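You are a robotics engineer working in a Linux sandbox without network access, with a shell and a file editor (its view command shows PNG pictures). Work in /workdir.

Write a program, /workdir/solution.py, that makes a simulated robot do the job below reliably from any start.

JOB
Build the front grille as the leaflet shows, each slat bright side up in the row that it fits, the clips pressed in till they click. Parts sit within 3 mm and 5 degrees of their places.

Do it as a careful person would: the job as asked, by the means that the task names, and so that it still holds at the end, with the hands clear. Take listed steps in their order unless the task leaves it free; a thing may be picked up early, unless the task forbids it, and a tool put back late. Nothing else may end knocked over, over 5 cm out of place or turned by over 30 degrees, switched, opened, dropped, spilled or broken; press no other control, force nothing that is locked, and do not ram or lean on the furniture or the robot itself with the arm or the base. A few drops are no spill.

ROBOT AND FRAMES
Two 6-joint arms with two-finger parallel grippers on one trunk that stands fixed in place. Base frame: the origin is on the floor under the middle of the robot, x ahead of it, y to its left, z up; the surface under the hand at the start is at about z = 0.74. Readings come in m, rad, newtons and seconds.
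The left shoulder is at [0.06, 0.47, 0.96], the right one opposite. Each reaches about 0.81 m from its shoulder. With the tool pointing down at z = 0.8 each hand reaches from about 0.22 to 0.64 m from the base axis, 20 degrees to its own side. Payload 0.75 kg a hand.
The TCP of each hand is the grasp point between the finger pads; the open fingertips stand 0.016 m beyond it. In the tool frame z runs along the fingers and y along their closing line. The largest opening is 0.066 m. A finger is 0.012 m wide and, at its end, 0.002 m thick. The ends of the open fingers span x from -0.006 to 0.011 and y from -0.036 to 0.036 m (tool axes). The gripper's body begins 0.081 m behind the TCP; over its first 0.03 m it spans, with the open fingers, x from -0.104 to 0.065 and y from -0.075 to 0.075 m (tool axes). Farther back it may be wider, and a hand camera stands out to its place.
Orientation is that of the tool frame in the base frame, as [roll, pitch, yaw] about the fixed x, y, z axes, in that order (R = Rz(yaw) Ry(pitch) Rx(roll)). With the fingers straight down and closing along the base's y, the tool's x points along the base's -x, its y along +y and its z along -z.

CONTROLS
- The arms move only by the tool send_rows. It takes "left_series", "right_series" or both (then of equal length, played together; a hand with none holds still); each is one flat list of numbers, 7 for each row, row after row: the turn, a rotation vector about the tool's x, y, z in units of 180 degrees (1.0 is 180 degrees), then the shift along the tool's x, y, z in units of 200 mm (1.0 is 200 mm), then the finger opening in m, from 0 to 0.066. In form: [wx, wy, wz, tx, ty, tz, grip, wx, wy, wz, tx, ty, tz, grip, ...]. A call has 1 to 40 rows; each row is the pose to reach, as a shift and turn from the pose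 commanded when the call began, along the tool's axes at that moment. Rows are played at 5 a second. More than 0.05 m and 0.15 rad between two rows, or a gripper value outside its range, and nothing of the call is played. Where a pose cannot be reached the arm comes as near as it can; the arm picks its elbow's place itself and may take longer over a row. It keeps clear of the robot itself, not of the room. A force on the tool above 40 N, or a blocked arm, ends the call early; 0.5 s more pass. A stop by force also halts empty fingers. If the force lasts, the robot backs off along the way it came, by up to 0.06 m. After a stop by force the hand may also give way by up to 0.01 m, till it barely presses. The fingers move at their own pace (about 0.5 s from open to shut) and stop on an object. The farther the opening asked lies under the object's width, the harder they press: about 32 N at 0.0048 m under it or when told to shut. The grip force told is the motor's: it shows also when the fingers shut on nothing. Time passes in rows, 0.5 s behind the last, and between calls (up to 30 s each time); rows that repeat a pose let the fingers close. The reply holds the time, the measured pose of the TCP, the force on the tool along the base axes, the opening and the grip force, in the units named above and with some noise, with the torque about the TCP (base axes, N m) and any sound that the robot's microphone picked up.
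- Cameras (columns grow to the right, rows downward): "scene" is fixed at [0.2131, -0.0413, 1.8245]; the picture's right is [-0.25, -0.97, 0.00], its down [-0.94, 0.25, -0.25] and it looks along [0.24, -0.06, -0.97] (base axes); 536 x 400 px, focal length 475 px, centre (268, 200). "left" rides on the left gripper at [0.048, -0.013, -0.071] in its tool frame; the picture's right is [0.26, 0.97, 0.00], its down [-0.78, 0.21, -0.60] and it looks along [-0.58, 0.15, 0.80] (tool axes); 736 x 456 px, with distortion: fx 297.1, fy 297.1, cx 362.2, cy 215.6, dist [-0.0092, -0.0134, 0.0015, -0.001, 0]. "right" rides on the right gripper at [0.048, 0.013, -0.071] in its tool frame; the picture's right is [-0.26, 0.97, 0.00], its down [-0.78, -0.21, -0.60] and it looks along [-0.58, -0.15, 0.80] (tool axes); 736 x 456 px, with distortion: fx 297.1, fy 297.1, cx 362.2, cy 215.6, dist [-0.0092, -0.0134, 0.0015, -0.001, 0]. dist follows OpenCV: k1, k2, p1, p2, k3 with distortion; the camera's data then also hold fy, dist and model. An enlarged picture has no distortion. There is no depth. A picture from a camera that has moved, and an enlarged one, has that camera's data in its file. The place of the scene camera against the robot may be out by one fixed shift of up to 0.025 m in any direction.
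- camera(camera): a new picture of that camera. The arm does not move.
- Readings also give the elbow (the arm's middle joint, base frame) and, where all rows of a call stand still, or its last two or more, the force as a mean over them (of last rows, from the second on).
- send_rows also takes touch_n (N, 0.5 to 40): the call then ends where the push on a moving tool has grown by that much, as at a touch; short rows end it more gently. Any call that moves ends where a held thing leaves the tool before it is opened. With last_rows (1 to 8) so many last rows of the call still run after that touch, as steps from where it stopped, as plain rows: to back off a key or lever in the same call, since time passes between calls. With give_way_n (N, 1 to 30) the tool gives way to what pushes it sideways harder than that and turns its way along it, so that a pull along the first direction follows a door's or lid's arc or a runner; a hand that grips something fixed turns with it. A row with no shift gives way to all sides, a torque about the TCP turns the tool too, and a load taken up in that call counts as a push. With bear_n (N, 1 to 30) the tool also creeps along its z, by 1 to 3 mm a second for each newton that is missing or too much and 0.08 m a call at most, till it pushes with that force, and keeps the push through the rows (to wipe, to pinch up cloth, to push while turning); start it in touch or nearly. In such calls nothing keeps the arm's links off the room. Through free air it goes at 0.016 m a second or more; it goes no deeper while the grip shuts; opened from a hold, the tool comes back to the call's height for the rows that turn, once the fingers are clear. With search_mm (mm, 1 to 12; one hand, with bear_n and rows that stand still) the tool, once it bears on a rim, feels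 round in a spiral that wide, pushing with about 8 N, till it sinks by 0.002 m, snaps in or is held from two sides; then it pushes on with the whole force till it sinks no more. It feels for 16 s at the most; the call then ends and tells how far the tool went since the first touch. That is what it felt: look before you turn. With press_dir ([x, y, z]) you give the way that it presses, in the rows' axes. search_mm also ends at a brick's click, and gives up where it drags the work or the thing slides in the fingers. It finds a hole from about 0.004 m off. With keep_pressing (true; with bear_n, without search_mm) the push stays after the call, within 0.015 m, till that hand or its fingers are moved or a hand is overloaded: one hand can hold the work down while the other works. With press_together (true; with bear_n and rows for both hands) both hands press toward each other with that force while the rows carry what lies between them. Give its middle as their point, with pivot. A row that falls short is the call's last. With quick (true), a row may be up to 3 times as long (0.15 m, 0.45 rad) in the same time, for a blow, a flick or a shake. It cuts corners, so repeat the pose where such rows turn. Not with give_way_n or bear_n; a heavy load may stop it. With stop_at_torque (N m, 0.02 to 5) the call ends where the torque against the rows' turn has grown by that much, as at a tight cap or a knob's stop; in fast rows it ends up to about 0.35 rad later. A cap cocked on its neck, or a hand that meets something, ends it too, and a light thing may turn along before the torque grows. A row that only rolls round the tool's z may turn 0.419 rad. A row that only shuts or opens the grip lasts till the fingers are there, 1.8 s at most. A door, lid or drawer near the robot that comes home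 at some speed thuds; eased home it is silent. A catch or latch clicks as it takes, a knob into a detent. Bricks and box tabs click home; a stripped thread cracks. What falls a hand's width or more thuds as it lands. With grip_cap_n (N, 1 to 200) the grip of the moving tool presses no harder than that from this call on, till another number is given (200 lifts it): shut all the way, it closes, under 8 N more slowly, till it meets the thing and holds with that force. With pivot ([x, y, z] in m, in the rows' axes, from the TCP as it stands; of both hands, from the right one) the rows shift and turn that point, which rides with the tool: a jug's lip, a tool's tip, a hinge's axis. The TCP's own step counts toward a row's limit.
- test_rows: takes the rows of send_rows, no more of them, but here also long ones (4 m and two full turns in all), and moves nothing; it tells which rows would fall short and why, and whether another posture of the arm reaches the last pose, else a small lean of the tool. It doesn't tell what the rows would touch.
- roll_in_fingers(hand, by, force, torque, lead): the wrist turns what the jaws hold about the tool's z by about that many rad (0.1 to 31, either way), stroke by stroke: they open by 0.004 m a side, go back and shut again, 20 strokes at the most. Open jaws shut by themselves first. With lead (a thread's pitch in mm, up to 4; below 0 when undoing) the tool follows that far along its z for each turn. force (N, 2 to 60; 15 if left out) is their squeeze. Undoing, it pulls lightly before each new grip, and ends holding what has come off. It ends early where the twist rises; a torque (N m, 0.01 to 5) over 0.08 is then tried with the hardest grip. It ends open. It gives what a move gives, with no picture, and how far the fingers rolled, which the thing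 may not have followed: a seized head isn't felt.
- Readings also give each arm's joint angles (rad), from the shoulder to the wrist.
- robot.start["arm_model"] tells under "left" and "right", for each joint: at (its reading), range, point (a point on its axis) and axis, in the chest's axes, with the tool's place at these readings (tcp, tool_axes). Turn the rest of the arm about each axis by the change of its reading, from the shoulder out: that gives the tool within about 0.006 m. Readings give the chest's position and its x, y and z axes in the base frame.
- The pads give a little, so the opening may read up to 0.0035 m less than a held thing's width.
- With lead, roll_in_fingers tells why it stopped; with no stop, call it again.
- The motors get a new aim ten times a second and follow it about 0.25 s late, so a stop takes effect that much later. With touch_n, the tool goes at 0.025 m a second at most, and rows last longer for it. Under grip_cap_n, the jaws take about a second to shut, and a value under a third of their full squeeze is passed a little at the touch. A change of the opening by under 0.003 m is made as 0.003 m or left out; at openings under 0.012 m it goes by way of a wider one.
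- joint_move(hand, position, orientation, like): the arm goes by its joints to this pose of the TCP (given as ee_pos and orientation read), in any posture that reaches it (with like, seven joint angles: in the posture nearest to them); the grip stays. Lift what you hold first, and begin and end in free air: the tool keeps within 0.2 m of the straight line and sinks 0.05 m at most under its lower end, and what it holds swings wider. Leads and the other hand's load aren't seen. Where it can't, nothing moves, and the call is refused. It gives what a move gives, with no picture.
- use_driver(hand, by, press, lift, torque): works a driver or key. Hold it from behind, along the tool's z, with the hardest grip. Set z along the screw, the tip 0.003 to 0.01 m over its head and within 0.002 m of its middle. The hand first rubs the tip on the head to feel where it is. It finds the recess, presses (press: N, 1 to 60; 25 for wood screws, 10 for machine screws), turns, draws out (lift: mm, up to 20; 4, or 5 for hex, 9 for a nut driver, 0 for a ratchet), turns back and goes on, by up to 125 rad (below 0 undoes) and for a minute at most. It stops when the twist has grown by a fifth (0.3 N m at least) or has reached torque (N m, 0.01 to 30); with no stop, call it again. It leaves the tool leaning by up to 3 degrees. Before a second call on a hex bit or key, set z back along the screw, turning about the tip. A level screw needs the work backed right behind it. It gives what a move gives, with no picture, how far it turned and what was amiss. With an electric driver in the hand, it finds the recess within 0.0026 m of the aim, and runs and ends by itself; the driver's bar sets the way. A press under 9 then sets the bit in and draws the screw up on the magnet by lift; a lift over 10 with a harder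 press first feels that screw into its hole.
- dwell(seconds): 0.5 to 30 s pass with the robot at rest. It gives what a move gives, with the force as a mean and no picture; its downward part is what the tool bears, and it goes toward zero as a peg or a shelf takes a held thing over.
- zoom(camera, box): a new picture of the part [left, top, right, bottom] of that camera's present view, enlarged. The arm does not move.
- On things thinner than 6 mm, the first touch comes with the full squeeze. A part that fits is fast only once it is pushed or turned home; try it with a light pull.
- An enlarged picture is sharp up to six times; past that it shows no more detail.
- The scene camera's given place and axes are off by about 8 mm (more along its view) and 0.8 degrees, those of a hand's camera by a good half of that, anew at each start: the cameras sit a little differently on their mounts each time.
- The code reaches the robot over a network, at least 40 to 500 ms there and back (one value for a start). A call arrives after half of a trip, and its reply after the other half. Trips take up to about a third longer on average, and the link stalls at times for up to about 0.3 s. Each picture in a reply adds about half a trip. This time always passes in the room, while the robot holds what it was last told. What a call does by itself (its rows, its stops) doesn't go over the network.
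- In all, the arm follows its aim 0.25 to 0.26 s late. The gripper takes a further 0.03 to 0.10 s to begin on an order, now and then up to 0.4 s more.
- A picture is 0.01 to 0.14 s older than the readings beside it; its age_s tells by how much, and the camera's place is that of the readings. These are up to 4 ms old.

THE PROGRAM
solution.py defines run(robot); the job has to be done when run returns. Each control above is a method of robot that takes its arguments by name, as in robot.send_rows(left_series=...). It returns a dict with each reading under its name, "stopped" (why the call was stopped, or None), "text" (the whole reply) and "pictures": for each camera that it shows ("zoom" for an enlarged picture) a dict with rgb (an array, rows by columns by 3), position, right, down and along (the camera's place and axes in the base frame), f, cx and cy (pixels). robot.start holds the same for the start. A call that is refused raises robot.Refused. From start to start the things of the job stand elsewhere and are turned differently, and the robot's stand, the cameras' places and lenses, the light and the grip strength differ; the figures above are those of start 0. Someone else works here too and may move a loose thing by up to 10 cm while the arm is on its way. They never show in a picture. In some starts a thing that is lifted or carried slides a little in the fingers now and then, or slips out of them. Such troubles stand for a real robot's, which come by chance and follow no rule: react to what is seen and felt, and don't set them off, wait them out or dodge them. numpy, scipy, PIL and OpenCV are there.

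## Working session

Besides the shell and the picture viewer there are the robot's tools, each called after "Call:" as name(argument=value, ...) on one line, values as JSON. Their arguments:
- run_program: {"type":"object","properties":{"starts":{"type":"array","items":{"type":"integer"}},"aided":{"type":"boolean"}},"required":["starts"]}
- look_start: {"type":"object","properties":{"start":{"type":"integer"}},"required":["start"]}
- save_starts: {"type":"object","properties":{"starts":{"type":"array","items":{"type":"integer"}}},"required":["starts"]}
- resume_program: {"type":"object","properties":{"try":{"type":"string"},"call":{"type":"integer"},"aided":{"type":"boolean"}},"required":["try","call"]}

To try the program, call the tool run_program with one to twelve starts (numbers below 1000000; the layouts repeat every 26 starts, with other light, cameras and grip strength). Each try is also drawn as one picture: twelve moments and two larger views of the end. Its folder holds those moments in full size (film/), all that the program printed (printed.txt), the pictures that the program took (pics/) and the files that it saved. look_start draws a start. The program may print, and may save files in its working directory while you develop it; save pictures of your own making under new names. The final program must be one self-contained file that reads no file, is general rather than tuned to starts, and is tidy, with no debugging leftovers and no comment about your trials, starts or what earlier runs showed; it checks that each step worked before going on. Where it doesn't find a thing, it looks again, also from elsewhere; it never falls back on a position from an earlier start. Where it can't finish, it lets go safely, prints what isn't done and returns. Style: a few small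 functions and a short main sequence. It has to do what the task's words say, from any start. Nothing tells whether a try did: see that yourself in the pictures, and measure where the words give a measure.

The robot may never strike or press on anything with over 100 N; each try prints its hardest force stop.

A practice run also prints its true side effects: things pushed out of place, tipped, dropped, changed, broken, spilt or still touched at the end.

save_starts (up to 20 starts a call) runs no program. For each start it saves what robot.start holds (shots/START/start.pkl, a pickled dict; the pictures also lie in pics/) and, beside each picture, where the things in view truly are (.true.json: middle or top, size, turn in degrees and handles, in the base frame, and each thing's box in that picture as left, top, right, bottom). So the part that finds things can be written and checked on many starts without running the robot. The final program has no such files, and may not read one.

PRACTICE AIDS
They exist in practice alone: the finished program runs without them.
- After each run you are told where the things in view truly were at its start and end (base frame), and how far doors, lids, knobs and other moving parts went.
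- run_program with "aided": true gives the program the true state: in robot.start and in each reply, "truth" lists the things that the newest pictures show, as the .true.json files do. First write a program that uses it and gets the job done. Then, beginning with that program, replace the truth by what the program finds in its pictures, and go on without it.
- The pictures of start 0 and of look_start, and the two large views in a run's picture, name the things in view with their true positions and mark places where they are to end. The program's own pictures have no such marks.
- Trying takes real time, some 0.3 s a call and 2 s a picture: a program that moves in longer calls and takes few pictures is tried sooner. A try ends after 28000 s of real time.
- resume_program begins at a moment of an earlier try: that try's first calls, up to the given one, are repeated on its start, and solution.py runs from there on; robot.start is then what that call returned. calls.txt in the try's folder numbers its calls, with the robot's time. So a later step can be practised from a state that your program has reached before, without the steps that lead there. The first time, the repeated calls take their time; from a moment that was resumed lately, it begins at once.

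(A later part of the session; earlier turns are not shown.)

```bash
cd /workdir && cat src/a_*.py src/b_*.py src/c_*.py
```

```text
"""Builds the front grille: five slats, the surround and four push clips.

The arms calibrate themselves on the frame's honeycomb. Parts are found with the scene
camera, measured with the hand cameras, and looked at again after every step.
Poses are 4x4 matrices; lengths are in metres.
"""
import collections
import copy
import functools
import heapq
import itertools

import cv2
import numpy as np
from numpy.linalg import inv, norm
from scipy.optimize import least_squares
from scipy.spatial import ConvexHull, cKDTree
from scipy.spatial.transform import Rotation

TABLE = 0.74
X, Y, Z = np.eye(3)


class Trouble(Exception):
    """A step did not go as planned."""


# ---------------------------------------------------------------- geometry

def pose(position=(0, 0, 0), turn=(0, 0, 0)):
    T = np.eye(4)
    T[:3, :3] = cv2.Rodrigues(np.array(turn, float))[0]
    T[:3, 3] = position
    return T


def turned(axis, degrees):
    return pose(turn=np.multiply(axis, np.radians(degrees)))


def turn_of(T):
    return cv2.Rodrigues(np.ascontiguousarray(T[:3, :3]))[0].ravel()


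def apply(T, points):
    return np.asarray(points) @ T[:3, :3].T + T[:3, 3]


def stepped(T, step):
    """T shifted by step[:3] and turned about its own origin by step[3:], in world axes."""
    return pose(T[:3, 3] + step[:3], step[3:]) @ pose(-T[:3, 3]) @ T


def step_to(A, B):
    return np.r_[B[:3, 3] - A[:3, 3], turn_of(B @ inv(A))]


def raised(T, height):
    return pose(height * Z) @ T


def unit(vector):
    return vector / norm(vector, axis=-1, keepdims=True)


def axes_along(position, way):
    """The pose whose x axis points that way and whose y axis is level."""
    T, level = pose(position), unit(np.cross(Z, way))
    T[:3, :3] = np.c_[unit(way), level, np.cross(unit(way), level)]
    return T


def yaw_of(T):
    return np.arctan2(T[1, 0], T[0, 0])


def prism(corners, low, high):
    return np.array([[x, y, z] for z in (low, high) for x, y in corners])


def rectangle(half_x, half_y):
    return np.array([[1, 1], [-1, 1], [-1, -1], [1, -1]]) * [half_x, half_y]


def box(low, high):
    return np.array(list(itertools.product(*zip(low, high))), float)


def circle(radius, count=16):
    angles = np.arange(count) * 2 * np.pi / count
    return radius * np.c_[np.cos(angles), np.sin(angles)]


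def along(starts, ends, spacing):
    """Evenly spaced points on segments, and each point's direction."""
    points, ways = [], []
    for a, b in zip(starts, ends):
        count = max(1, round(norm(b - a) / spacing))
        points.append(a + np.outer((np.arange(count) + 0.5) / count, b - a))
        ways.append(np.tile(unit(b - a), (count, 1)))
    return np.vstack(points), np.vstack(ways)


class Body:
    """Convex solids, each given by its corners."""

    def __init__(self, solids):
        self.solids = solids
        hulls = [ConvexHull(corners) for corners in solids]
        self.planes = [np.unique(hull.equations.round(7), axis=0) for hull in hulls]
        edges = [hull.points[sorted(pair)] for hull in hulls for face in hull.simplices
                 for pair in itertools.combinations(face, 2)]
        points = [np.linspace(a, b, 2 + min(20, int(norm(b - a) / 0.006))) for a, b in edges]
        self.points = np.unique(np.vstack(points).round(6), axis=0)
        self.middle = (self.points.min(axis=0) + self.points.max(axis=0)) / 2
        self.radius = norm(self.points - self.middle, axis=1).max()

    def distance(self, points):
        return min((planes[:, :3] @ points.T + planes[:, 3:]).max(axis=0).min() for planes in self.planes)


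def gap(a, A, b, B):
    """How far the body a at the pose A is from b at B; below zero where they overlap."""
    T = inv(B) @ A
    apart = norm(apply(T, a.middle) - b.middle) - a.radius - b.radius
    return apart if apart > 0.03 else min(b.distance(apply(T, a.points)), a.distance(apply(inv(T), b.points)))
# ---------------------------------------------------------------- pictures

AREA = np.array([[0.2, -0.8], [0.8, 0.8]])


def camera_pose(picture):
    u, _, v = np.linalg.svd(np.c_[picture["right"], picture["down"], picture["along"]])
    T = pose(picture["position"])
    T[:3, :3] = u @ v
    return T


class View:
    """A picture with the corrected pose of its camera."""

    def __init__(self, picture, T):
        self.T, self.f = T, picture["f"]
        self.centre = np.array([picture["cx"], picture["cy"]]) - 0.5
        self.dist = picture.get("dist", np.zeros(5))
        self.rgb = cv2.GaussianBlur(picture["rgb"].astype(np.float32), (0, 0), 0.6)
        self.light = self.rgb.mean(axis=2)
        self.warmth = self.rgb[..., 0] - self.rgb[..., 2]

    def project(self, points):
        x, y, z = np.moveaxis(apply(inv(self.T), points), -1, 0)
        z = np.maximum(z, 1e-6)
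        x, y = x / z, y / z
        k1, k2, p1, p2, _ = self.dist
        r2 = np.minimum(x * x + y * y, 3)
        k = 1 + k1 * r2 + k2 * r2 * r2
        bent = [x * k + 2 * p1 * x * y + p2 * (r2 + 2 * x * x),
                y * k + 2 * p2 * x * y + p1 * (r2 + 2 * y * y)]
        return np.stack(bent, axis=-1) * self.f + self.centre

    def sample(self, image, pixels):
        """The image at a two-dimensional array of pixels; NaN outside the picture."""
        pixels = np.clip(pixels, -9, 9999).astype(np.float32)
        return cv2.remap(image, pixels, None, cv2.INTER_LINEAR, borderValue=(np.nan,) * 3)

    def without(self, T, solids, margin, keep=False):
        """A copy in which convex solids at T are blanked out, but for the pixels to keep."""
        mask = np.zeros(self.light.shape, np.uint8)
        for corners in solids:
            points = apply(T, along(*silhouette(self, T, [corners]), 0.002)[0])
            pixels = self.project(points[apply(inv(self.T), points)[:, 2] > 0.004])
            if len(pixels):
                cv2.fillConvexPoly(mask, cv2.convexHull(np.int32(pixels)), 1)
        mask = cv2.dilate(mask, np.ones((2 * margin + 1,) * 2)) > keep
        view = copy.copy(self)
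        view.rgb = np.where(mask[..., None], np.float32(np.nan), self.rgb)
        view.light, view.warmth = view.rgb.mean(axis=2), view.rgb[..., 0] - view.rgb[..., 2]
        return view


def changes(view, earlier):
    """The pixels in which two pictures of a fixed camera differ."""
    ratio = cv2.GaussianBlur(np.log((view.light + 15) / (earlier.light + 15)), (0, 0), 1.5)
    return cv2.dilate(np.uint8(abs(ratio - np.median(ratio)) > 0.2), np.ones((3, 3)))


def usual(view, image):
    """The image's value on the bare table."""
    top = view.sample(np.dstack([image, view.warmth / (view.light + 20)]), view.project(grid(*AREA, TABLE, 0.005)))
    return np.median(top[..., 0][top[..., 1] > 0.12])


def greyness(view):
    """One on metal, paper and black plastic; zero on the table."""
    return np.nan_to_num(np.clip(1.5 - 2 * view.warmth / usual(view, view.warmth), 0, 1))


def blackness(view):
    return np.clip(2.5 - 4 * view.rgb[..., 0] / usual(view, view.rgb[..., 0]), 0, 1)


def yellowness(view):
    return np.nan_to_num(view.warmth / (view.rgb[..., 0] + 20))


def narrow(view, image, width):
    """The image without the things in it that are wider than width."""
    radius = int(width / 2 * view.f / (view.T[2, 3] - TABLE) * abs(view.T[2, 2]))
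    return cv2.morphologyEx(image, cv2.MORPH_TOPHAT, np.ones((2 * radius + 1,) * 2))


def grid(low, high, height, cell):
    xs, ys = np.meshgrid(np.arange(low[0], high[0], cell), np.arange(low[1], high[1], cell))
    return np.dstack([xs, ys, np.full(xs.shape, height)])


def silhouette(view, T, solids):
    """The outlines of convex solids as segments that have the outside on their left."""
    starts, ends = [], []
    for corners in solids:
        seen = apply(inv(view.T) @ T, corners)
        flat = (seen[:, :2] / np.maximum(seen[:, 2:], 0.005)).astype(np.float32)
        hull = cv2.convexHull(flat, returnPoints=False).ravel()
        starts += list(corners[hull])
        ends += list(corners[np.roll(hull, -1)])
    return starts, ends


def find_edges(view, image, points, ways, reach):
    """Where the image rises most steeply outward, near each point of an outline."""
    pixels = view.project(points)
    ahead = unit(view.project(points + 1e-4 * ways) - pixels + 1e-9)
    outward = ahead[:, ::-1] * [1, -1]
    offsets = np.arange(-reach - 1, reach + 1.1, 0.5)
    lines = pixels[:, None] + offsets[:, None] * outward[:, None]
    profile = sum(view.sample(image, lines + k * ahead[:, None]) for k in (-1, 0, 1)) / 3
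    rise = np.nan_to_num(profile[:, 4:] - profile[:, :-4])
    peak = np.clip(rise.argmax(axis=1), 1, rise.shape[1] - 2)
    before, best, after = (rise[np.arange(len(peak)), peak + k] for k in (-1, 0, 1))
    fine = np.clip(0.25 * (after - before) / np.maximum(2 * best - before - after, 1e-6), -0.5, 0.5)
    return pixels + (offsets[peak + 2] + fine)[:, None] * outward, outward, best


def fit_outline(T, views, outline, image_of, spread, reaches, spacing=0.004):
    """Refines the pose T until outline(view, T) lies on the edges in the pictures.

    spread is the uncertainty of T in its own axes. Returns the pose and the share of the
    visible outline that is borne out.
    """
    step, spread = np.zeros(6), np.asarray(spread, float) + 1e-9
    images = [image_of(view) for view in views]

    def at(step):
        return T @ pose(step[:3] * spread[:3], step[3:] * spread[3:])

    def misses(step):
        return np.concatenate([((view.project(apply(at(step), points)) - found) * outward).sum(axis=1)
                               for view, points, found, outward in matches])

    for reach in reaches:
        matches, visible, now = [], 0, at(step)
        for view, image in zip(views, images):
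            points, ways = along(*outline(view, now), spacing)
            seen = np.isfinite(view.sample(image, view.project(apply(now, points))[None])[0])
            found, outward, rise = find_edges(view, image, apply(now, points), ways @ now[:3, :3].T, reach)
            good = seen & (rise > max(4, 0.35 * np.percentile(rise, 90)))
            matches.append((view, points[good], found[good], outward[good]))
            visible += seen.sum()
        step = least_squares(lambda s: np.r_[misses(s), s], step, loss="cauchy",
                             f_scale=max(0.7, reach / 5)).x
    return at(step), (np.abs(misses(step)) < 1.2).sum() / max(visible, 12)


def best_matches(view, image, area, height, cell, polygons, yaws, margin):
    """The flat poses at which a shape stands out from its surroundings, with scores, best first."""
    def stamp(canvas, T, corner):
        corners = [np.int32(16 * (p @ T[:2, :2].T + T[:2, 3] - corner) / cell) for p in polygons]
        for polygon in corners:
            cv2.fillPoly(canvas, [polygon], 1, shift=4)
        return canvas, cv2.dilate(canvas, np.ones((2 * round(margin / cell) + 1,) * 2))

    top = np.nan_to_num(view.sample(image, view.project(grid(*area, height, cell))))
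    radius = int((max(norm(p, axis=1).max() for p in polygons) + margin) / cell) + 2
    best, best_yaw = np.full(top.shape, -1.0), np.zeros(top.shape)
    for yaw in yaws:
        shape, wider = stamp(np.zeros((2 * radius + 1,) * 2, np.uint8), turned(Z, yaw), -radius * cell)
        kernel = shape / shape.sum() - (wider - shape) / (wider - shape).sum()
        score = cv2.filter2D(top, -1, kernel, borderType=cv2.BORDER_CONSTANT)
        best_yaw[score > best], best = yaw, np.maximum(best, score)
    while True:
        row, column = np.unravel_index(best.argmax(), best.shape)
        T = pose([*(area[0] + cell * np.array([column, row])), height]) @ turned(Z, best_yaw[row, column])
        yield best[row, column], T
        best[stamp(np.zeros(top.shape, np.uint8), T, area[0])[1] > 0] = best[row, column] = -1


def triangulate(views, points):
    """The point nearest to the rays from each view through its point."""
    rays = [unit(point - view.T[:3, 3]) for view, point in zip(views, points)]
    across = [np.eye(3) - np.outer(ray, ray) for ray in rays]
    return np.linalg.solve(sum(across), sum(A @ point for A, point in zip(across, points)))
# ---------------------------------------------------------------- arms

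UPPER_ARM, FOREARM, HAND = np.array([0.05955, 0, 0.3]), 0.3, 0.199744
LOW = np.array([-2.0, -1.7, 0.5, -2.9, 0.25, -2.95])
HIGH = np.array([2.0, 1.2, 2.3, 2.9, 1.9, 2.95])
DOWN = turned(Y, 180)
OPEN = 0.066
FINGER = np.array([[15.7, -1.5, 8.3, 2.2], [-10, -10.7, 13.5, 13.3],
                   [-30, -18, 22, 24], [-74, -33, 34, 31]]) / 1000


def finger_solids(width):
    """Each finger as convex pieces between its cross-sections (z, x from, x to, thickness)."""
    rings = [[[x, width / 2 + y, z] for x in (near, far) for y in (0, thick)] for z, near, far, thick in FINGER]
    return [np.array(a + b) * [1, side, 1] for a, b in zip(rings, rings[1:]) for side in (1, -1)]


def forward(shoulder, q):
    T = pose(shoulder, q[0] * Z) @ pose(turn=q[1] * Y) @ pose(UPPER_ARM, (q[2] - np.pi / 2) * Y)
    T = T @ pose(FOREARM * X, q[3] * X) @ pose(turn=q[4] * Y) @ pose(turn=q[5] * X)
    return T @ pose(HAND * X, np.pi / 2 * Y)


def inverse(shoulder, T):
    """Joint angles with the elbow up and the wrist bent down; None if out of reach."""
    x, y, z = T[:3, 3] - HAND * T[:3, 2] - shoulder
    upper, span, kink = norm(UPPER_ARM), norm([x, y, z]), np.arctan2(UPPER_ARM[0], UPPER_ARM[2])
    if not 0.1 < span < upper + FOREARM - 1e-5:
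        return None
    lift = np.arccos((upper ** 2 + span ** 2 - FOREARM ** 2) / (2 * upper * span))
    bend = np.arccos((upper ** 2 + FOREARM ** 2 - span ** 2) / (2 * upper * FOREARM))
    q = [np.arctan2(y, x), np.arctan2(np.hypot(x, y), z) - lift - kink, np.pi - bend + kink]
    M = pose(turn=(np.pi / 2 - q[1] - q[2]) * Y) @ pose(turn=-q[0] * Z) @ T
    wrist = [np.arctan2(M[1, 2], -M[2, 2]), np.arccos(M[0, 2]), np.arctan2(M[0, 1], -M[0, 0])]
    return np.array(q + wrist)


class Arm:
    """One arm. Poses are true ones; joint angles are those that the motors read."""

    def __init__(self, robot, side):
        self.robot, self.side = robot, side
        self.shoulder = np.array([0.06, 0.47 if side == "left" else -0.47, 0.96])
        self.base, self.offsets, self.tip = np.eye(4), np.zeros(6), np.eye(4)
        self.clicks = 0
        self.take(robot.start)
        self.given_mount = inv(self.read) @ camera_pose(robot.start["pictures"][side])
        self.mount = self.given_mount
        self.grip, self.load, self.held = OPEN, None, None
        self.way, self.error = np.zeros(6), np.zeros(6)
        self.parked = np.array([1.07 * np.sign(self.shoulder[1]), -0.1, 1.6, 0, 1.5, 0])
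        self.aim, self.goal, self.lost = None, self.q, True

    def take(self, reply):
        self.reply = reply
        turn = Rotation.from_euler("xyz", reply[self.side + "_orientation"]).as_rotvec()
        self.read = pose(reply[self.side + "_ee_pos"], turn)
        self.q = inverse(self.shoulder, self.read)
        self.width = reply[self.side + "_grip_width"]
        self.clicks += "snap" in str(reply.get("heard"))

    def tool(self, q=None):
        return self.base @ forward(self.shoulder, (self.q if q is None else q) + self.offsets) @ self.tip

    def solve(self, T):
        q = inverse(self.shoulder, inv(self.base) @ T @ inv(self.tip))
        if q is None:
            return None
        q = q - self.offsets
        return q if (q > LOW).all() and (q < HIGH).all() else None

    def command(self, q):
        """The pose to command so that sag and friction leave the joints at q."""
        reach = norm((forward(self.shoulder, q)[:3, 3] - self.shoulder)[:2])
        sag = np.array([0, 0.038, 0.019, 0, 0.004, 0]) * reach
        friction = np.array([0.005, 0.026 * reach, 0.007, 0.002, 0.003, 0.004])
        return forward(self.shoulder, q - sag + friction * self.way - self.error)

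    def jump(self, q):
        """Goes to q by the joints, which also makes the commanded pose known."""
        self.way, self.error = np.zeros(6), np.zeros(6)
        aim, mirror = self.command(q), -1 if self.side == "left" else 1
        self.take(self.robot.joint_move(
            hand=self.side, position=aim[:3, 3].tolist(),
            orientation=Rotation.from_matrix(aim[:3, :3]).as_euler("xyz").tolist(),
            like=(np.insert(q, 2, 0) * [mirror, 1, 1, 1, mirror, 1, mirror]).tolist()))
        self.aim, self.goal, self.lost = aim, q, False

    def send(self, aims, **options):
        """Plays commanded poses; tells whether all of them were played."""
        rows, last = [], self.aim
        for aim in aims:
            step = step_to(last, aim)
            count = int(max(norm(step[:3]) / 0.048, norm(step[3:]) / 0.145)) + 1
            rows += [stepped(last, step * (k + 1) / count) for k in range(count)]
            last = aim
        for first in range(0, len(rows), 40):
            moves = [inv(self.aim) @ row for row in rows[first:first + 40]]
            series = [[*turn_of(move) / np.pi, *move[:3, 3] / 0.2, self.grip] for move in moves]
            self.take(self.robot.send_rows(**{self.side + "_series": np.ravel(series).tolist()},
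                                           **options))
            self.aim = self.aim @ moves[-1]
            if self.reply["stopped"]:
                self.aim, self.goal, self.lost = self.read, self.q, True
                return False
        return True

    def follow(self, path, rest=None, **options):
        aims = []
        for q in path:
            self.way = np.clip(self.way + (q - self.goal) / 0.002, -1, 1)
            self.goal = q
            aims.append(self.command(q))
        if rest is not None:
            aims.append(aims[-1])
            self.way = rest
        return self.send(aims + [self.command(self.goal)], **options)

    def swing(self, a, b, pace=0.04):
        """Rows of joint angles from a to b that start and end gently."""
        probes = [self.tool(a + (b - a) * t) for t in np.linspace(0, 1, 9)]
        steps = np.array([step_to(A, B) for A, B in zip(probes, probes[1:])])
        size = np.maximum(norm(steps[:, :3], axis=1), 0.3 * norm(steps[:, 3:], axis=1)).max()
        count = int(8 * size / pace) + 1
        shares = np.cumsum([0.5] + [1] * (count - 1) + [0.5]) / count
        return [a + (b - a) * share for share in shares]

    def line(self, A, B, pace):
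        """Rows of joint angles for a straight move; None if part of it is out of reach."""
        step = step_to(A, B)
        count = int(max(norm(step[:3]), 0.2 * norm(step[3:])) / pace) + 1
        path = [self.solve(stepped(A, step * (k + 1) / count)) for k in range(count)]
        return None if any(q is None for q in path) else path

    def slide(self, T, pace=0.006, **options):
        path = self.line(self.tool(self.goal), T, pace)
        if path is None:
            raise Trouble("a straight move is out of reach")
        return self.follow(path, **options)

    def settle(self, T, onward, tolerance=0.0007):
        """Comes to rest at T with each joint's friction taken up toward the pose onward."""
        q, beyond = self.solve(T), self.solve(onward)
        if q is None or beyond is None:
            raise Trouble("a pose is out of reach")
        run_up = np.sign(beyond - q) * [0.010, 0.016, 0.012, 0.012, 0.012, 0.016]
        for attempt in range(7):
            self.follow([q - run_up * share for share in (1, 1, 0.7, 0.4, 0.15, 0)], np.clip((beyond - q) / 0.008, -1, 1))
            miss = step_to(self.tool(), T)
            self.error += (self.q - q) * (1 if attempt == 0 else 0.5)
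            if norm(miss[:2]) + 0.1 * abs(miss[5]) < tolerance * (1 + attempt / 6) and abs(miss[2]) < 2 * tolerance:
                break
        LOG('settle', attempt, mm(miss))

    def make_good(self):
        """Takes up what the last move fell short by; returns what is still missing."""
        error = self.error
        for _ in range(3):
            miss = step_to(self.tool(), self.tool(self.goal))[:3]
            if norm(miss) < 0.0012:
                break
            self.error = self.error + 0.7 * (self.q - self.goal)
            self.follow([self.goal])
        self.error = error
        LOG('make good', mm(miss), mm(step_to(self.tool(), self.tool(self.goal))[:3]))
        return norm(step_to(self.tool(), self.tool(self.goal))[:3])

    def set_grip(self, width, **options):
        self.grip = width
        return self.send([self.aim] * 2, **options)

    def look(self, window=None):
        if window is None:
            picture = self.robot.camera(camera=self.side)["pictures"][self.side]
        else:
            picture = self.robot.zoom(camera=self.side, box=list(window))["pictures"]["zoom"]
        q = inverse(self.shoulder, camera_pose(picture) @ inv(self.given_mount))
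        view = View(picture, self.tool(q) @ self.mount)
        view.q, view.width = q, self.width
        return view

    def unfingered(self, view):
        return view.without(view.T @ inv(self.mount), finger_solids(view.width), 5)
```

```bash
cd /workdir && cat src/d_*.py src/e_*.py
```

```text
# ---------------------------------------------------------------- calibration

FRAME_OUTLINE = np.array([[191.5, 99.5], [-191.5, 99.5], [-148, -99.5], [148, -99.5]]) / 1000
FRAME_HEIGHT, FLOOR = 0.029, 0.004
CELL = np.array([0.009715, 0.00865])
FIRST_CELL = -CELL / [2, 3]
GAZE = pose(turn=-0.26 * Y)


def frame_edges(view, T):
    return silhouette(view, T, [prism(FRAME_OUTLINE, 0, FRAME_HEIGHT)])


def nearest_cell(points):
    """The honeycomb's lattice vectors nearest to the given ones."""
    row = np.round(points[..., 1] / CELL[1])
    column = np.round(points[..., 0] / CELL[0] - row / 2) + row / 2
    return np.stack([column, row], axis=-1) * CELL


def find_cells(view, frame, threshold):
    """The middles of the honeycomb's cells in the frame's axes, as the view's pose has them."""
    pixel, half, corner = 0.0005, 12, np.array([-0.2, -0.12])
    patch = grid([-half * pixel] * 2, [(half + 0.5) * pixel] * 2, 0, pixel)[..., :2]
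    sides = np.abs((patch - nearest_cell(patch)) @ circle(1, 6).T).max(axis=2)
    cell = cv2.GaussianBlur(np.float32(np.clip((sides - 0.0039) / pixel, 0, 1)), (0, 0), 1.2)
    floor = view.sample(np.log(view.light + 8), view.project(apply(frame, grid(corner, -corner, FLOOR, pixel))))
    score = cv2.matchTemplate(cv2.GaussianBlur(np.nan_to_num(floor), (0, 0), 0.7), cell, cv2.TM_CCOEFF_NORMED)
    peaks = (score == cv2.dilate(score, np.ones((11, 11)))) & (score > threshold) & (score < 0.999)
    v, u = np.array(np.nonzero(peaks[1:-1, 1:-1])) + 1
    before, after = np.c_[score[v, u - 1], score[v - 1, u]], np.c_[score[v, u + 1], score[v + 1, u]]
    fine = 0.5 * (after - before) / (2 * score[v, u, None] - before - after + 1e-9)
    return corner + (np.c_[u, v] + fine + half) * pixel


def link_cells(cells):
    """The largest patch of neighbouring cells, and where each lies in an exact lattice."""
    steps = nearest_cell(circle(CELL[0], 6))
    gaps, neighbours = cKDTree(cells).query(cells[:, None] + steps)
    best, left = {}, set(range(len(cells)))
    while len(left) > len(best):
        queue = [left.pop()]
        patch = {queue[0]: np.zeros(2)}
        for i in queue:
            for step, gap, j in zip(steps, gaps[i], neighbours[i]):
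                if gap < 0.0022 and j in left:
                    left.remove(j)
                    queue.append(j)
                    patch[j] = patch[i] + step
        best = max(best, patch, key=len)
    seen, exact = cells[list(best)], np.array(list(best.values()))
    return seen, exact + nearest_cell((seen - exact).mean(axis=0) - FIRST_CELL) + FIRST_CELL


def aim_by_honeycomb(view, frame):
    """Corrects the view's pose, up to whole cells; tells whether that worked."""
    def on_floor(cells):
        return apply(frame, np.insert(cells, 2, FLOOR, axis=1))

    def misses(step):
        view.T = stepped(start, step)
        return (view.project(on_floor(exact)) - pixels).ravel()

    for threshold in (0.45, 0.65, 0.7):
        cells = find_cells(view, frame, threshold)
        if len(cells) < 50:
            return False
        seen, exact = link_cells(cells)
        start, pixels = view.T, view.project(on_floor(seen))
        step = least_squares(misses, np.zeros(6), loss="soft_l1", f_scale=0.3, x_scale=0.01).x
        miss = np.median(np.abs(misses(step)))
    return len(seen) >= 50 and miss < 0.15


def fit_arm(arm, views, level_weight):
    """Fits the joint offsets, the base and the camera's mount to the measured camera poses."""
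    spread = np.r_[[0.1] * 6, 0.03, 0.03, 0.01, 0.02, 0.02, 0.04, [0.02] * 6]
    weights = np.r_[level_weight, level_weight, 1, 0.25, 0.25, 0.25] / 0.0002

    def misses(x):
        offsets, base, step = (x * spread).reshape(3, 6)
        arm.offsets, arm.mount = offsets, stepped(arm.given_mount, step)
        arm.base = stepped(pose(arm.shoulder), base) @ pose(-arm.shoulder)
        return np.array([step_to(arm.tool(view.q) @ arm.mount, view.T) * weights for view in views])

    x = least_squares(lambda x: np.r_[misses(x).ravel(), x], np.zeros(18), loss="soft_l1", f_scale=2).x
    return np.abs(misses(x)).max(axis=1)


def finger_edges(view, _):
    """The straight edges of both fingertips that the hand's camera sees against the table."""
    corners = np.array([[7.5, 0, 15.7], [-1.5, 0, 15.7], [-17.8, 4.5, -30], [13.5, 13.25, -10], [8.3, 2.1, 15.7]])
    a = corners / 1000 + (view.width / 2 - 0.0001) * Y
    b = a * [1, -1, 1]
    return [*a[[1, 2, 4]], *b[[0, 1, 3]]], [*a[[0, 1, 3]], *b[[1, 2, 4]]]


def viewpoints(arm, frame, count, rng):
    """Well spread arm postures from which the hand's camera sees the honeycomb."""
    postures = []
    for _ in range(1500):
        tilt, spin = rng.uniform(-0.65, 0.65, 2), rng.uniform(-np.pi, np.pi)
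        middle = apply(frame, [rng.uniform(-0.05, 0.05), 0, 0])
        gaze = pose(middle, [*tilt, 0]) @ pose(rng.uniform(0.2, 0.28) * Z, spin * Z) @ DOWN
        T = gaze @ inv(GAZE) @ pose(-arm.mount[:3, 3])
        q = arm.solve(T)
        if q is not None and norm(tilt) < 0.65 and abs(q[5]) < 2.4 and 0.29 < T[0, 3] < 0.55 and T[2, 3] > TABLE + 0.11:
            postures.append(q)
    if len(postures) < count:
        raise Trouble(f"the {arm.side} hand cannot look at the frame")
    postures = np.array(postures)
    scaled = postures / postures.std(axis=0)
    chosen = [0]
    while len(chosen) < count:
        chosen.append(cKDTree(scaled[chosen]).query(scaled)[0].argmax())
    return sorted(postures[chosen], key=lambda q: q[5])


def count_cells(arm, views, frame):
    """Shifts the views by whole cells till they agree with each other and with the frame's outline."""
    def contrast(shift):
        T, total = pose(frame[:3, :2] @ shift) @ frame, 0
        for view, (points, ways) in zip(views, outlines):
            rise = find_edges(view, view.light, apply(T, points), ways @ T[:3, :3].T, 1)[2]
            total += np.clip(rise - 15, 0, 25).sum()
        return total

    misses = [step_to(view.T, arm.tool(view.q) @ arm.mount)[:3] @ frame[:3, :2] for view in views]
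    for view, miss in zip(views, misses):
        view.T = pose(frame[:3, :2] @ nearest_cell(miss - misses[0] + nearest_cell(misses[0]))) @ view.T
    outlines = [along(*frame_edges(view, frame), 0.01) for view in views]
    shifts = np.unique(nearest_cell(grid([-0.06] * 2, [0.06] * 2, 0, 0.004)).reshape(-1, 2), axis=0)
    shift = max(shifts, key=contrast)
    for view in views:
        view.T = pose(-frame[:3, :2] @ shift) @ view.T


def watch_honeycomb(arm, frame):
    """Views of the honeycomb from many postures, each with its camera's pose worked out."""
    views = []
    for q in viewpoints(arm, frame, 11, np.random.default_rng(0)):
        arm.follow(arm.swing(arm.goal, q) + [q])
        view = arm.look()
        if aim_by_honeycomb(view, frame):
            views.append(view)
    return views


def calibrate(arm, views, frame):
    """Makes the true pose of the arm's camera known against the frame."""
    fit_arm(arm, views, 0)
    views = [arm.unfingered(view) for view in views]
    count_cells(arm, views, frame)
    misses = fit_arm(arm, views, 1)
    LOG('calibrated', arm.side, len(views), misses.round(1))
    return np.median(misses) < 4


def find_fingers(arm):
    """Makes the fingers' true place known against the hand's camera."""
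    spot = pose([0.42, 1.3 * arm.shoulder[1], TABLE + 0.14]) @ DOWN
    arm.follow(arm.swing(arm.goal, arm.solve(spot)))
    views = []
    for width in (0.04, OPEN):
        arm.set_grip(width)
        views.append(arm.look((184, 90, 552, 318)))
        views[-1].T = arm.mount
    fingers, share = fit_outline(np.eye(4), views, finger_edges, lambda view: view.light,
                                 [0.001] * 3 + [0.004, 0.004, 0.05], (20, 8, 3, 3), 0.001)
    LOG('fingers', round(share, 2), mm(step_to(np.eye(4), fingers)))
    if share > 0.5:
        arm.tip, arm.mount = fingers, inv(fingers) @ arm.mount
# ---------------------------------------------------------------- finding things

SLAT_LENGTHS = [0.330, 0.318, 0.306, 0.294, 0.282]
SURROUND_OUTER = np.array([[186, 95], [-186, 95], [-145, -95], [145, -95]]) / 1000
SURROUND_INNER = np.array([[155, 75], [-155, 75], [-123, -75], [123, -75]]) / 1000
SURROUND_HEIGHT = 0.015
RAILS = [np.r_[SURROUND_OUTER[[k - 1, k]], SURROUND_INNER[[k, k - 1]]] for k in range(4)]
CLIP_SOLIDS = [prism(circle(0.009), 0, 0.01), prism(circle(0.003, 8), -0.026, 0)]
POSTS = 0.055 * np.outer([-1.5, -0.5, 0.5, 1.5], X)
STAND_SOLIDS = [prism(rectangle(0.103, 0.024), 0, 0.003)] + [prism(rectangle(0.0083, 0.0083), 0, 0.034) + p for p in POSTS]
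REST_BARS = [rectangle(0.007, 0.095) + [x, 0] for x in (-0.085, 0.085)]
LEAFLET_SOLID = np.array([[x, y, z] for x, z in ((0, 0), (0.193, 0), (0.085, 0.275)) for y in (-0.21, 0.21)])


def spot(view, image, height, cell, polygons, yaws, area=AREA):
    """The score and the pose on the table of the best match for a shape at this height."""
    score, T = next(best_matches(view, image, area, TABLE + height, cell, polygons, yaws, 0.012))
    return score, raised(T, -height)


def spot_frame(view, spread):
    _, T = spot(view, greyness(view), FRAME_HEIGHT / 2, 0.004, [FRAME_OUTLINE], range(0, 360, 3))
    return fit_outline(T, [view], frame_edges, lambda view: view.warmth + view.light / 2, spread, (14, 6, 3, 3))


def spot_stand(view):
    image = np.clip(4 * yellowness(view) - 1.6, 0, 1)
    score, T = spot(view, image, 0.005, 0.002, [STAND_SOLIDS[0][:4, :2]], range(0, 180, 3))
    return score, fit_outline(T, [view], lambda view, T: silhouette(view, T, STAND_SOLIDS), lambda view: -view.warmth,
                              [0.003, 0.003, 0, 0, 0, 0.03], (5, 3, 2), 0.002)[0]


def spot_rest(view):
    image = np.clip(np.nan_to_num(view.warmth) / usual(view, view.warmth) - 1, 0, 0.3) / 0.3
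    return spot(view, image * (yellowness(view) < 0.55), 0.012, 0.002, REST_BARS, range(0, 180, 3))


def spot_leaflet(view, frame):
    """The leaflet's front edge beyond the frame, with table before it and paper behind it."""
    pale = np.clip(1.6 - 2 * yellowness(view) / usual(view, yellowness(view)), 0, 1)
    image, options = pale - narrow(view, pale, 0.05), []
    for yaw in range(-40, 41, 2):
        spots = apply(pose([0.72, 0, TABLE]) @ turned(Z, yaw), grid([-0.3, -0.7], [0.3, 0.7], 0, 0.004))
        strips = cv2.blur(np.nan_to_num(view.sample(image, view.project(spots))), (5, 105))
        rise = np.roll(strips, -3, axis=1) - np.roll(strips, 3, axis=1)
        score = (rise - spots[..., 0] + 0.7) * (abs(spots[..., :2] - [0.74, frame[1, 3]]) < [0.12, 0.25]).all(axis=2)
        options.append((score.max(), pose(spots.reshape(-1, 3)[score.argmax()]) @ turned(Z, yaw)))
    return max(options, key=lambda option: option[0])


def spot_surround(view):
    return spot(view, narrow(view, greyness(view), 0.07), SURROUND_HEIGHT, 0.004, RAILS, range(0, 360, 3))


def spot_slats(view, area=AREA):
    """Rough poses and lengths of the grey bars in a view."""
    image, steps, found = narrow(view, greyness(view), 0.05), np.arange(-0.25, 0.25, 0.001), []
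    for score, T in best_matches(view, image, area, TABLE + 0.024, 0.002, [rectangle(0.13, 0.004)],
                                 np.arange(0, 180, 1.5), 0.012):
        if score < 0.4:
            return found
        lines = apply(T, np.outer(steps, X) + 0.003 * np.outer([-1, 0, 1], Y)[:, None])
        bare = steps[~(view.sample(image, view.project(lines)).max(axis=0) > 0.5)]
        start, end = bare[bare < 0].max(initial=-1), bare[bare >= 0].min(initial=1)
        if 0.2 < end - start < 0.4:
            found.append((T @ pose((start + end) / 2 * X), end - start))


def spot_clips(view):
    """Rough places of small black things, the likeliest first."""
    image = narrow(view, np.nan_to_num(blackness(view), nan=1), 0.04)
    matches = best_matches(view, image, AREA, TABLE + 0.02, 0.002, [circle(0.007)], [0], 0.014)
    return [T[:3, 3] for score, T in itertools.islice(matches, 6) if score > 0.45]


def slat_end(views, T, width):
    """The top's end of a bar that runs along T's x axis, and how well it stands out in the views."""
    def mean(x, y, long, wide):
        blurred = cv2.blur(colour, (round(long / cell) | 1, round(wide / cell) | 1))
        return np.roll(blurred, (-round(y / cell), -round(x / cell)), (0, 1))

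    cell, best = 0.0004, (0, None)
    for height in np.arange(-0.02, 0.0201, 0.001):
        spots, total = apply(T, grid([0.1, -0.018], [0.2, 0.018], height, cell)), 0
        for view in views:
            colour = view.sample(view.colour, view.project(spots))
            hidden, colour = np.isnan(colour[..., 0]), np.nan_to_num(colour)
            inside = mean(-0.007, 0, 0.01, width - 0.001)
            left, right = (norm(inside - mean(-0.007, side * (width / 2 + 0.0012), 0.01, 0.002), axis=2) for side in (1, -1))
            edge = norm(mean(-0.0008, 0, 0.0012, width - 0.002) - mean(0.0008, 0, 0.0012, width - 0.002), axis=2)
            total += (left * right * edge) ** (1 / 6) * (cv2.dilate(np.uint8(hidden), np.ones((5, 9))) == 0)
        total, spots = total[26:-26, 32:-8] / len(views), spots[26:-26, 32:-8]
        if total.max() >= best[0]:
            best = total.max(), spots.reshape(-1, 3)[total.argmax()]
    return best


def measure_slat(views, T):
    """The pose and the nominal length of the slat whose top is near T; None if the views show none."""
    def shine(across):
        line = apply(T, np.outer(np.linspace(-0.1, 0.1, 20), X) + across * Y)
        return np.nanmedian([view.sample(view.light, view.project(line)[None]) / usual(view, view.light) for view in views])

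    for view in views:
        view.colour = np.dstack([0.4 * view.light, view.warmth])
    found = {width: [slat_end(views, T @ turned(Z, way), width) for way in (180, 0)] for width in (0.01, 0.016)}
    (a, start), (b, end) = found[0.01]
    T, roll, depth = axes_along((start + end) / 2, end - start), 0, 0.007
    LOG('shine', round(shine(0), 2), np.round([[s for s, _ in found[w]] for w in found], 1).ravel())
    if shine(0) < 0.4:
        roll, depth = 180, 0.008
        if sum(score for score, _ in found[0.016]) > a + b - 0.5:
            (a, start), (b, end) = found[0.016]
            T, depth = axes_along((start + end) / 2, end - start), 0.005
            roll = 90 * np.sign(shine(-0.006) - shine(0.006))
    misses = np.abs(np.array(SLAT_LENGTHS) - 0.0015 - norm(end - start))
    LOG('slat', mm(norm(end - start)), roll, mm(T[2, 3] - TABLE), mm(T[2, 0]))
    if misses.min() < 0.0045 and min(a, b) > 3.5:
        return T @ pose(-depth * Z) @ turned(X, roll), SLAT_LENGTHS[misses.argmin()]


def surround_edges(*_):
    outer, inner = (np.insert(corners, 2, SURROUND_HEIGHT, axis=1) for corners in (SURROUND_OUTER[::-1], SURROUND_INNER))
    return np.r_[outer, inner], np.r_[np.roll(outer, -1, axis=0), np.roll(inner, -1, axis=0)]


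def clip_edges(view, T):
    return silhouette(view, T, [CLIP_SOLIDS[0], CLIP_SOLIDS[1] * [1, 1, 0.8] - 0.005 * Z])


def measure_clips(views, near):
    """The poses of the clips around a point, the nearest first."""
    def black(points, radius):
        sizes = [1 + int(2 * radius * view.f / norm(view.T[:3, 3] - near)) for view in views]
        shades = np.nan_to_num([view.sample(cv2.blur(image, (size, size)), view.project(points))
                                for view, image, size in zip(views, images, sizes)])
        return (shades.min(axis=0) + shades.mean(axis=0)) / 2

    images = [np.nan_to_num(blackness(view), nan=0.4) for view in views]
    spots = np.vstack([grid(near[:2] - 0.045, near[:2] + 0.045, TABLE + z, 0.0015) for z in np.arange(0.008, 0.044, 0.002)])
    scores, clips = black(spots, 0.007), []
    while scores.max() > 0.6:
        head = spots.reshape(-1, 3)[scores.argmax()]
        guess, tilt = pose(head - 0.005 * Z), 0.01
        if head[2] < TABLE + 0.028:
            guesses = [pose(head) @ turned(Z, yaw) @ turned(Y, 80) @ pose(-0.005 * Z) for yaw in range(0, 360, 5)]
            shanks = np.array([apply(T, np.outer(np.linspace(-0.024, -0.004, 9), Z)) for T in guesses])
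            guess, tilt = guesses[black(shanks, 0.002).mean(axis=1).argmax()], 0.15
        T, share = fit_outline(guess, views, clip_edges if tilt > 0.1 else lambda view, T: silhouette(view, T, CLIP_SOLIDS[:1]),
                               lambda view: view.rgb[..., 0], [0.003, 0.003, 0.003, tilt, tilt, 0], (8, 4, 3, 3), 0.0015)
        LOG('clip', round(scores.max(), 2), round(share, 2), mm(T[:3, 3] - [0, 0, TABLE]), T[:3, 2].round(2))
        if share > 0.5:
            clips.append(axes_along(T[:3, 3], -T[:3, 2]) @ turned(Y, -90) if tilt > 0.1 else pose(T[:3, 3]))
        scores[norm(spots[..., :2] - head[:2], axis=-1) < 0.016] = 0
    return sorted(clips, key=lambda T: norm(T[:2, 3] - near[:2]))
```

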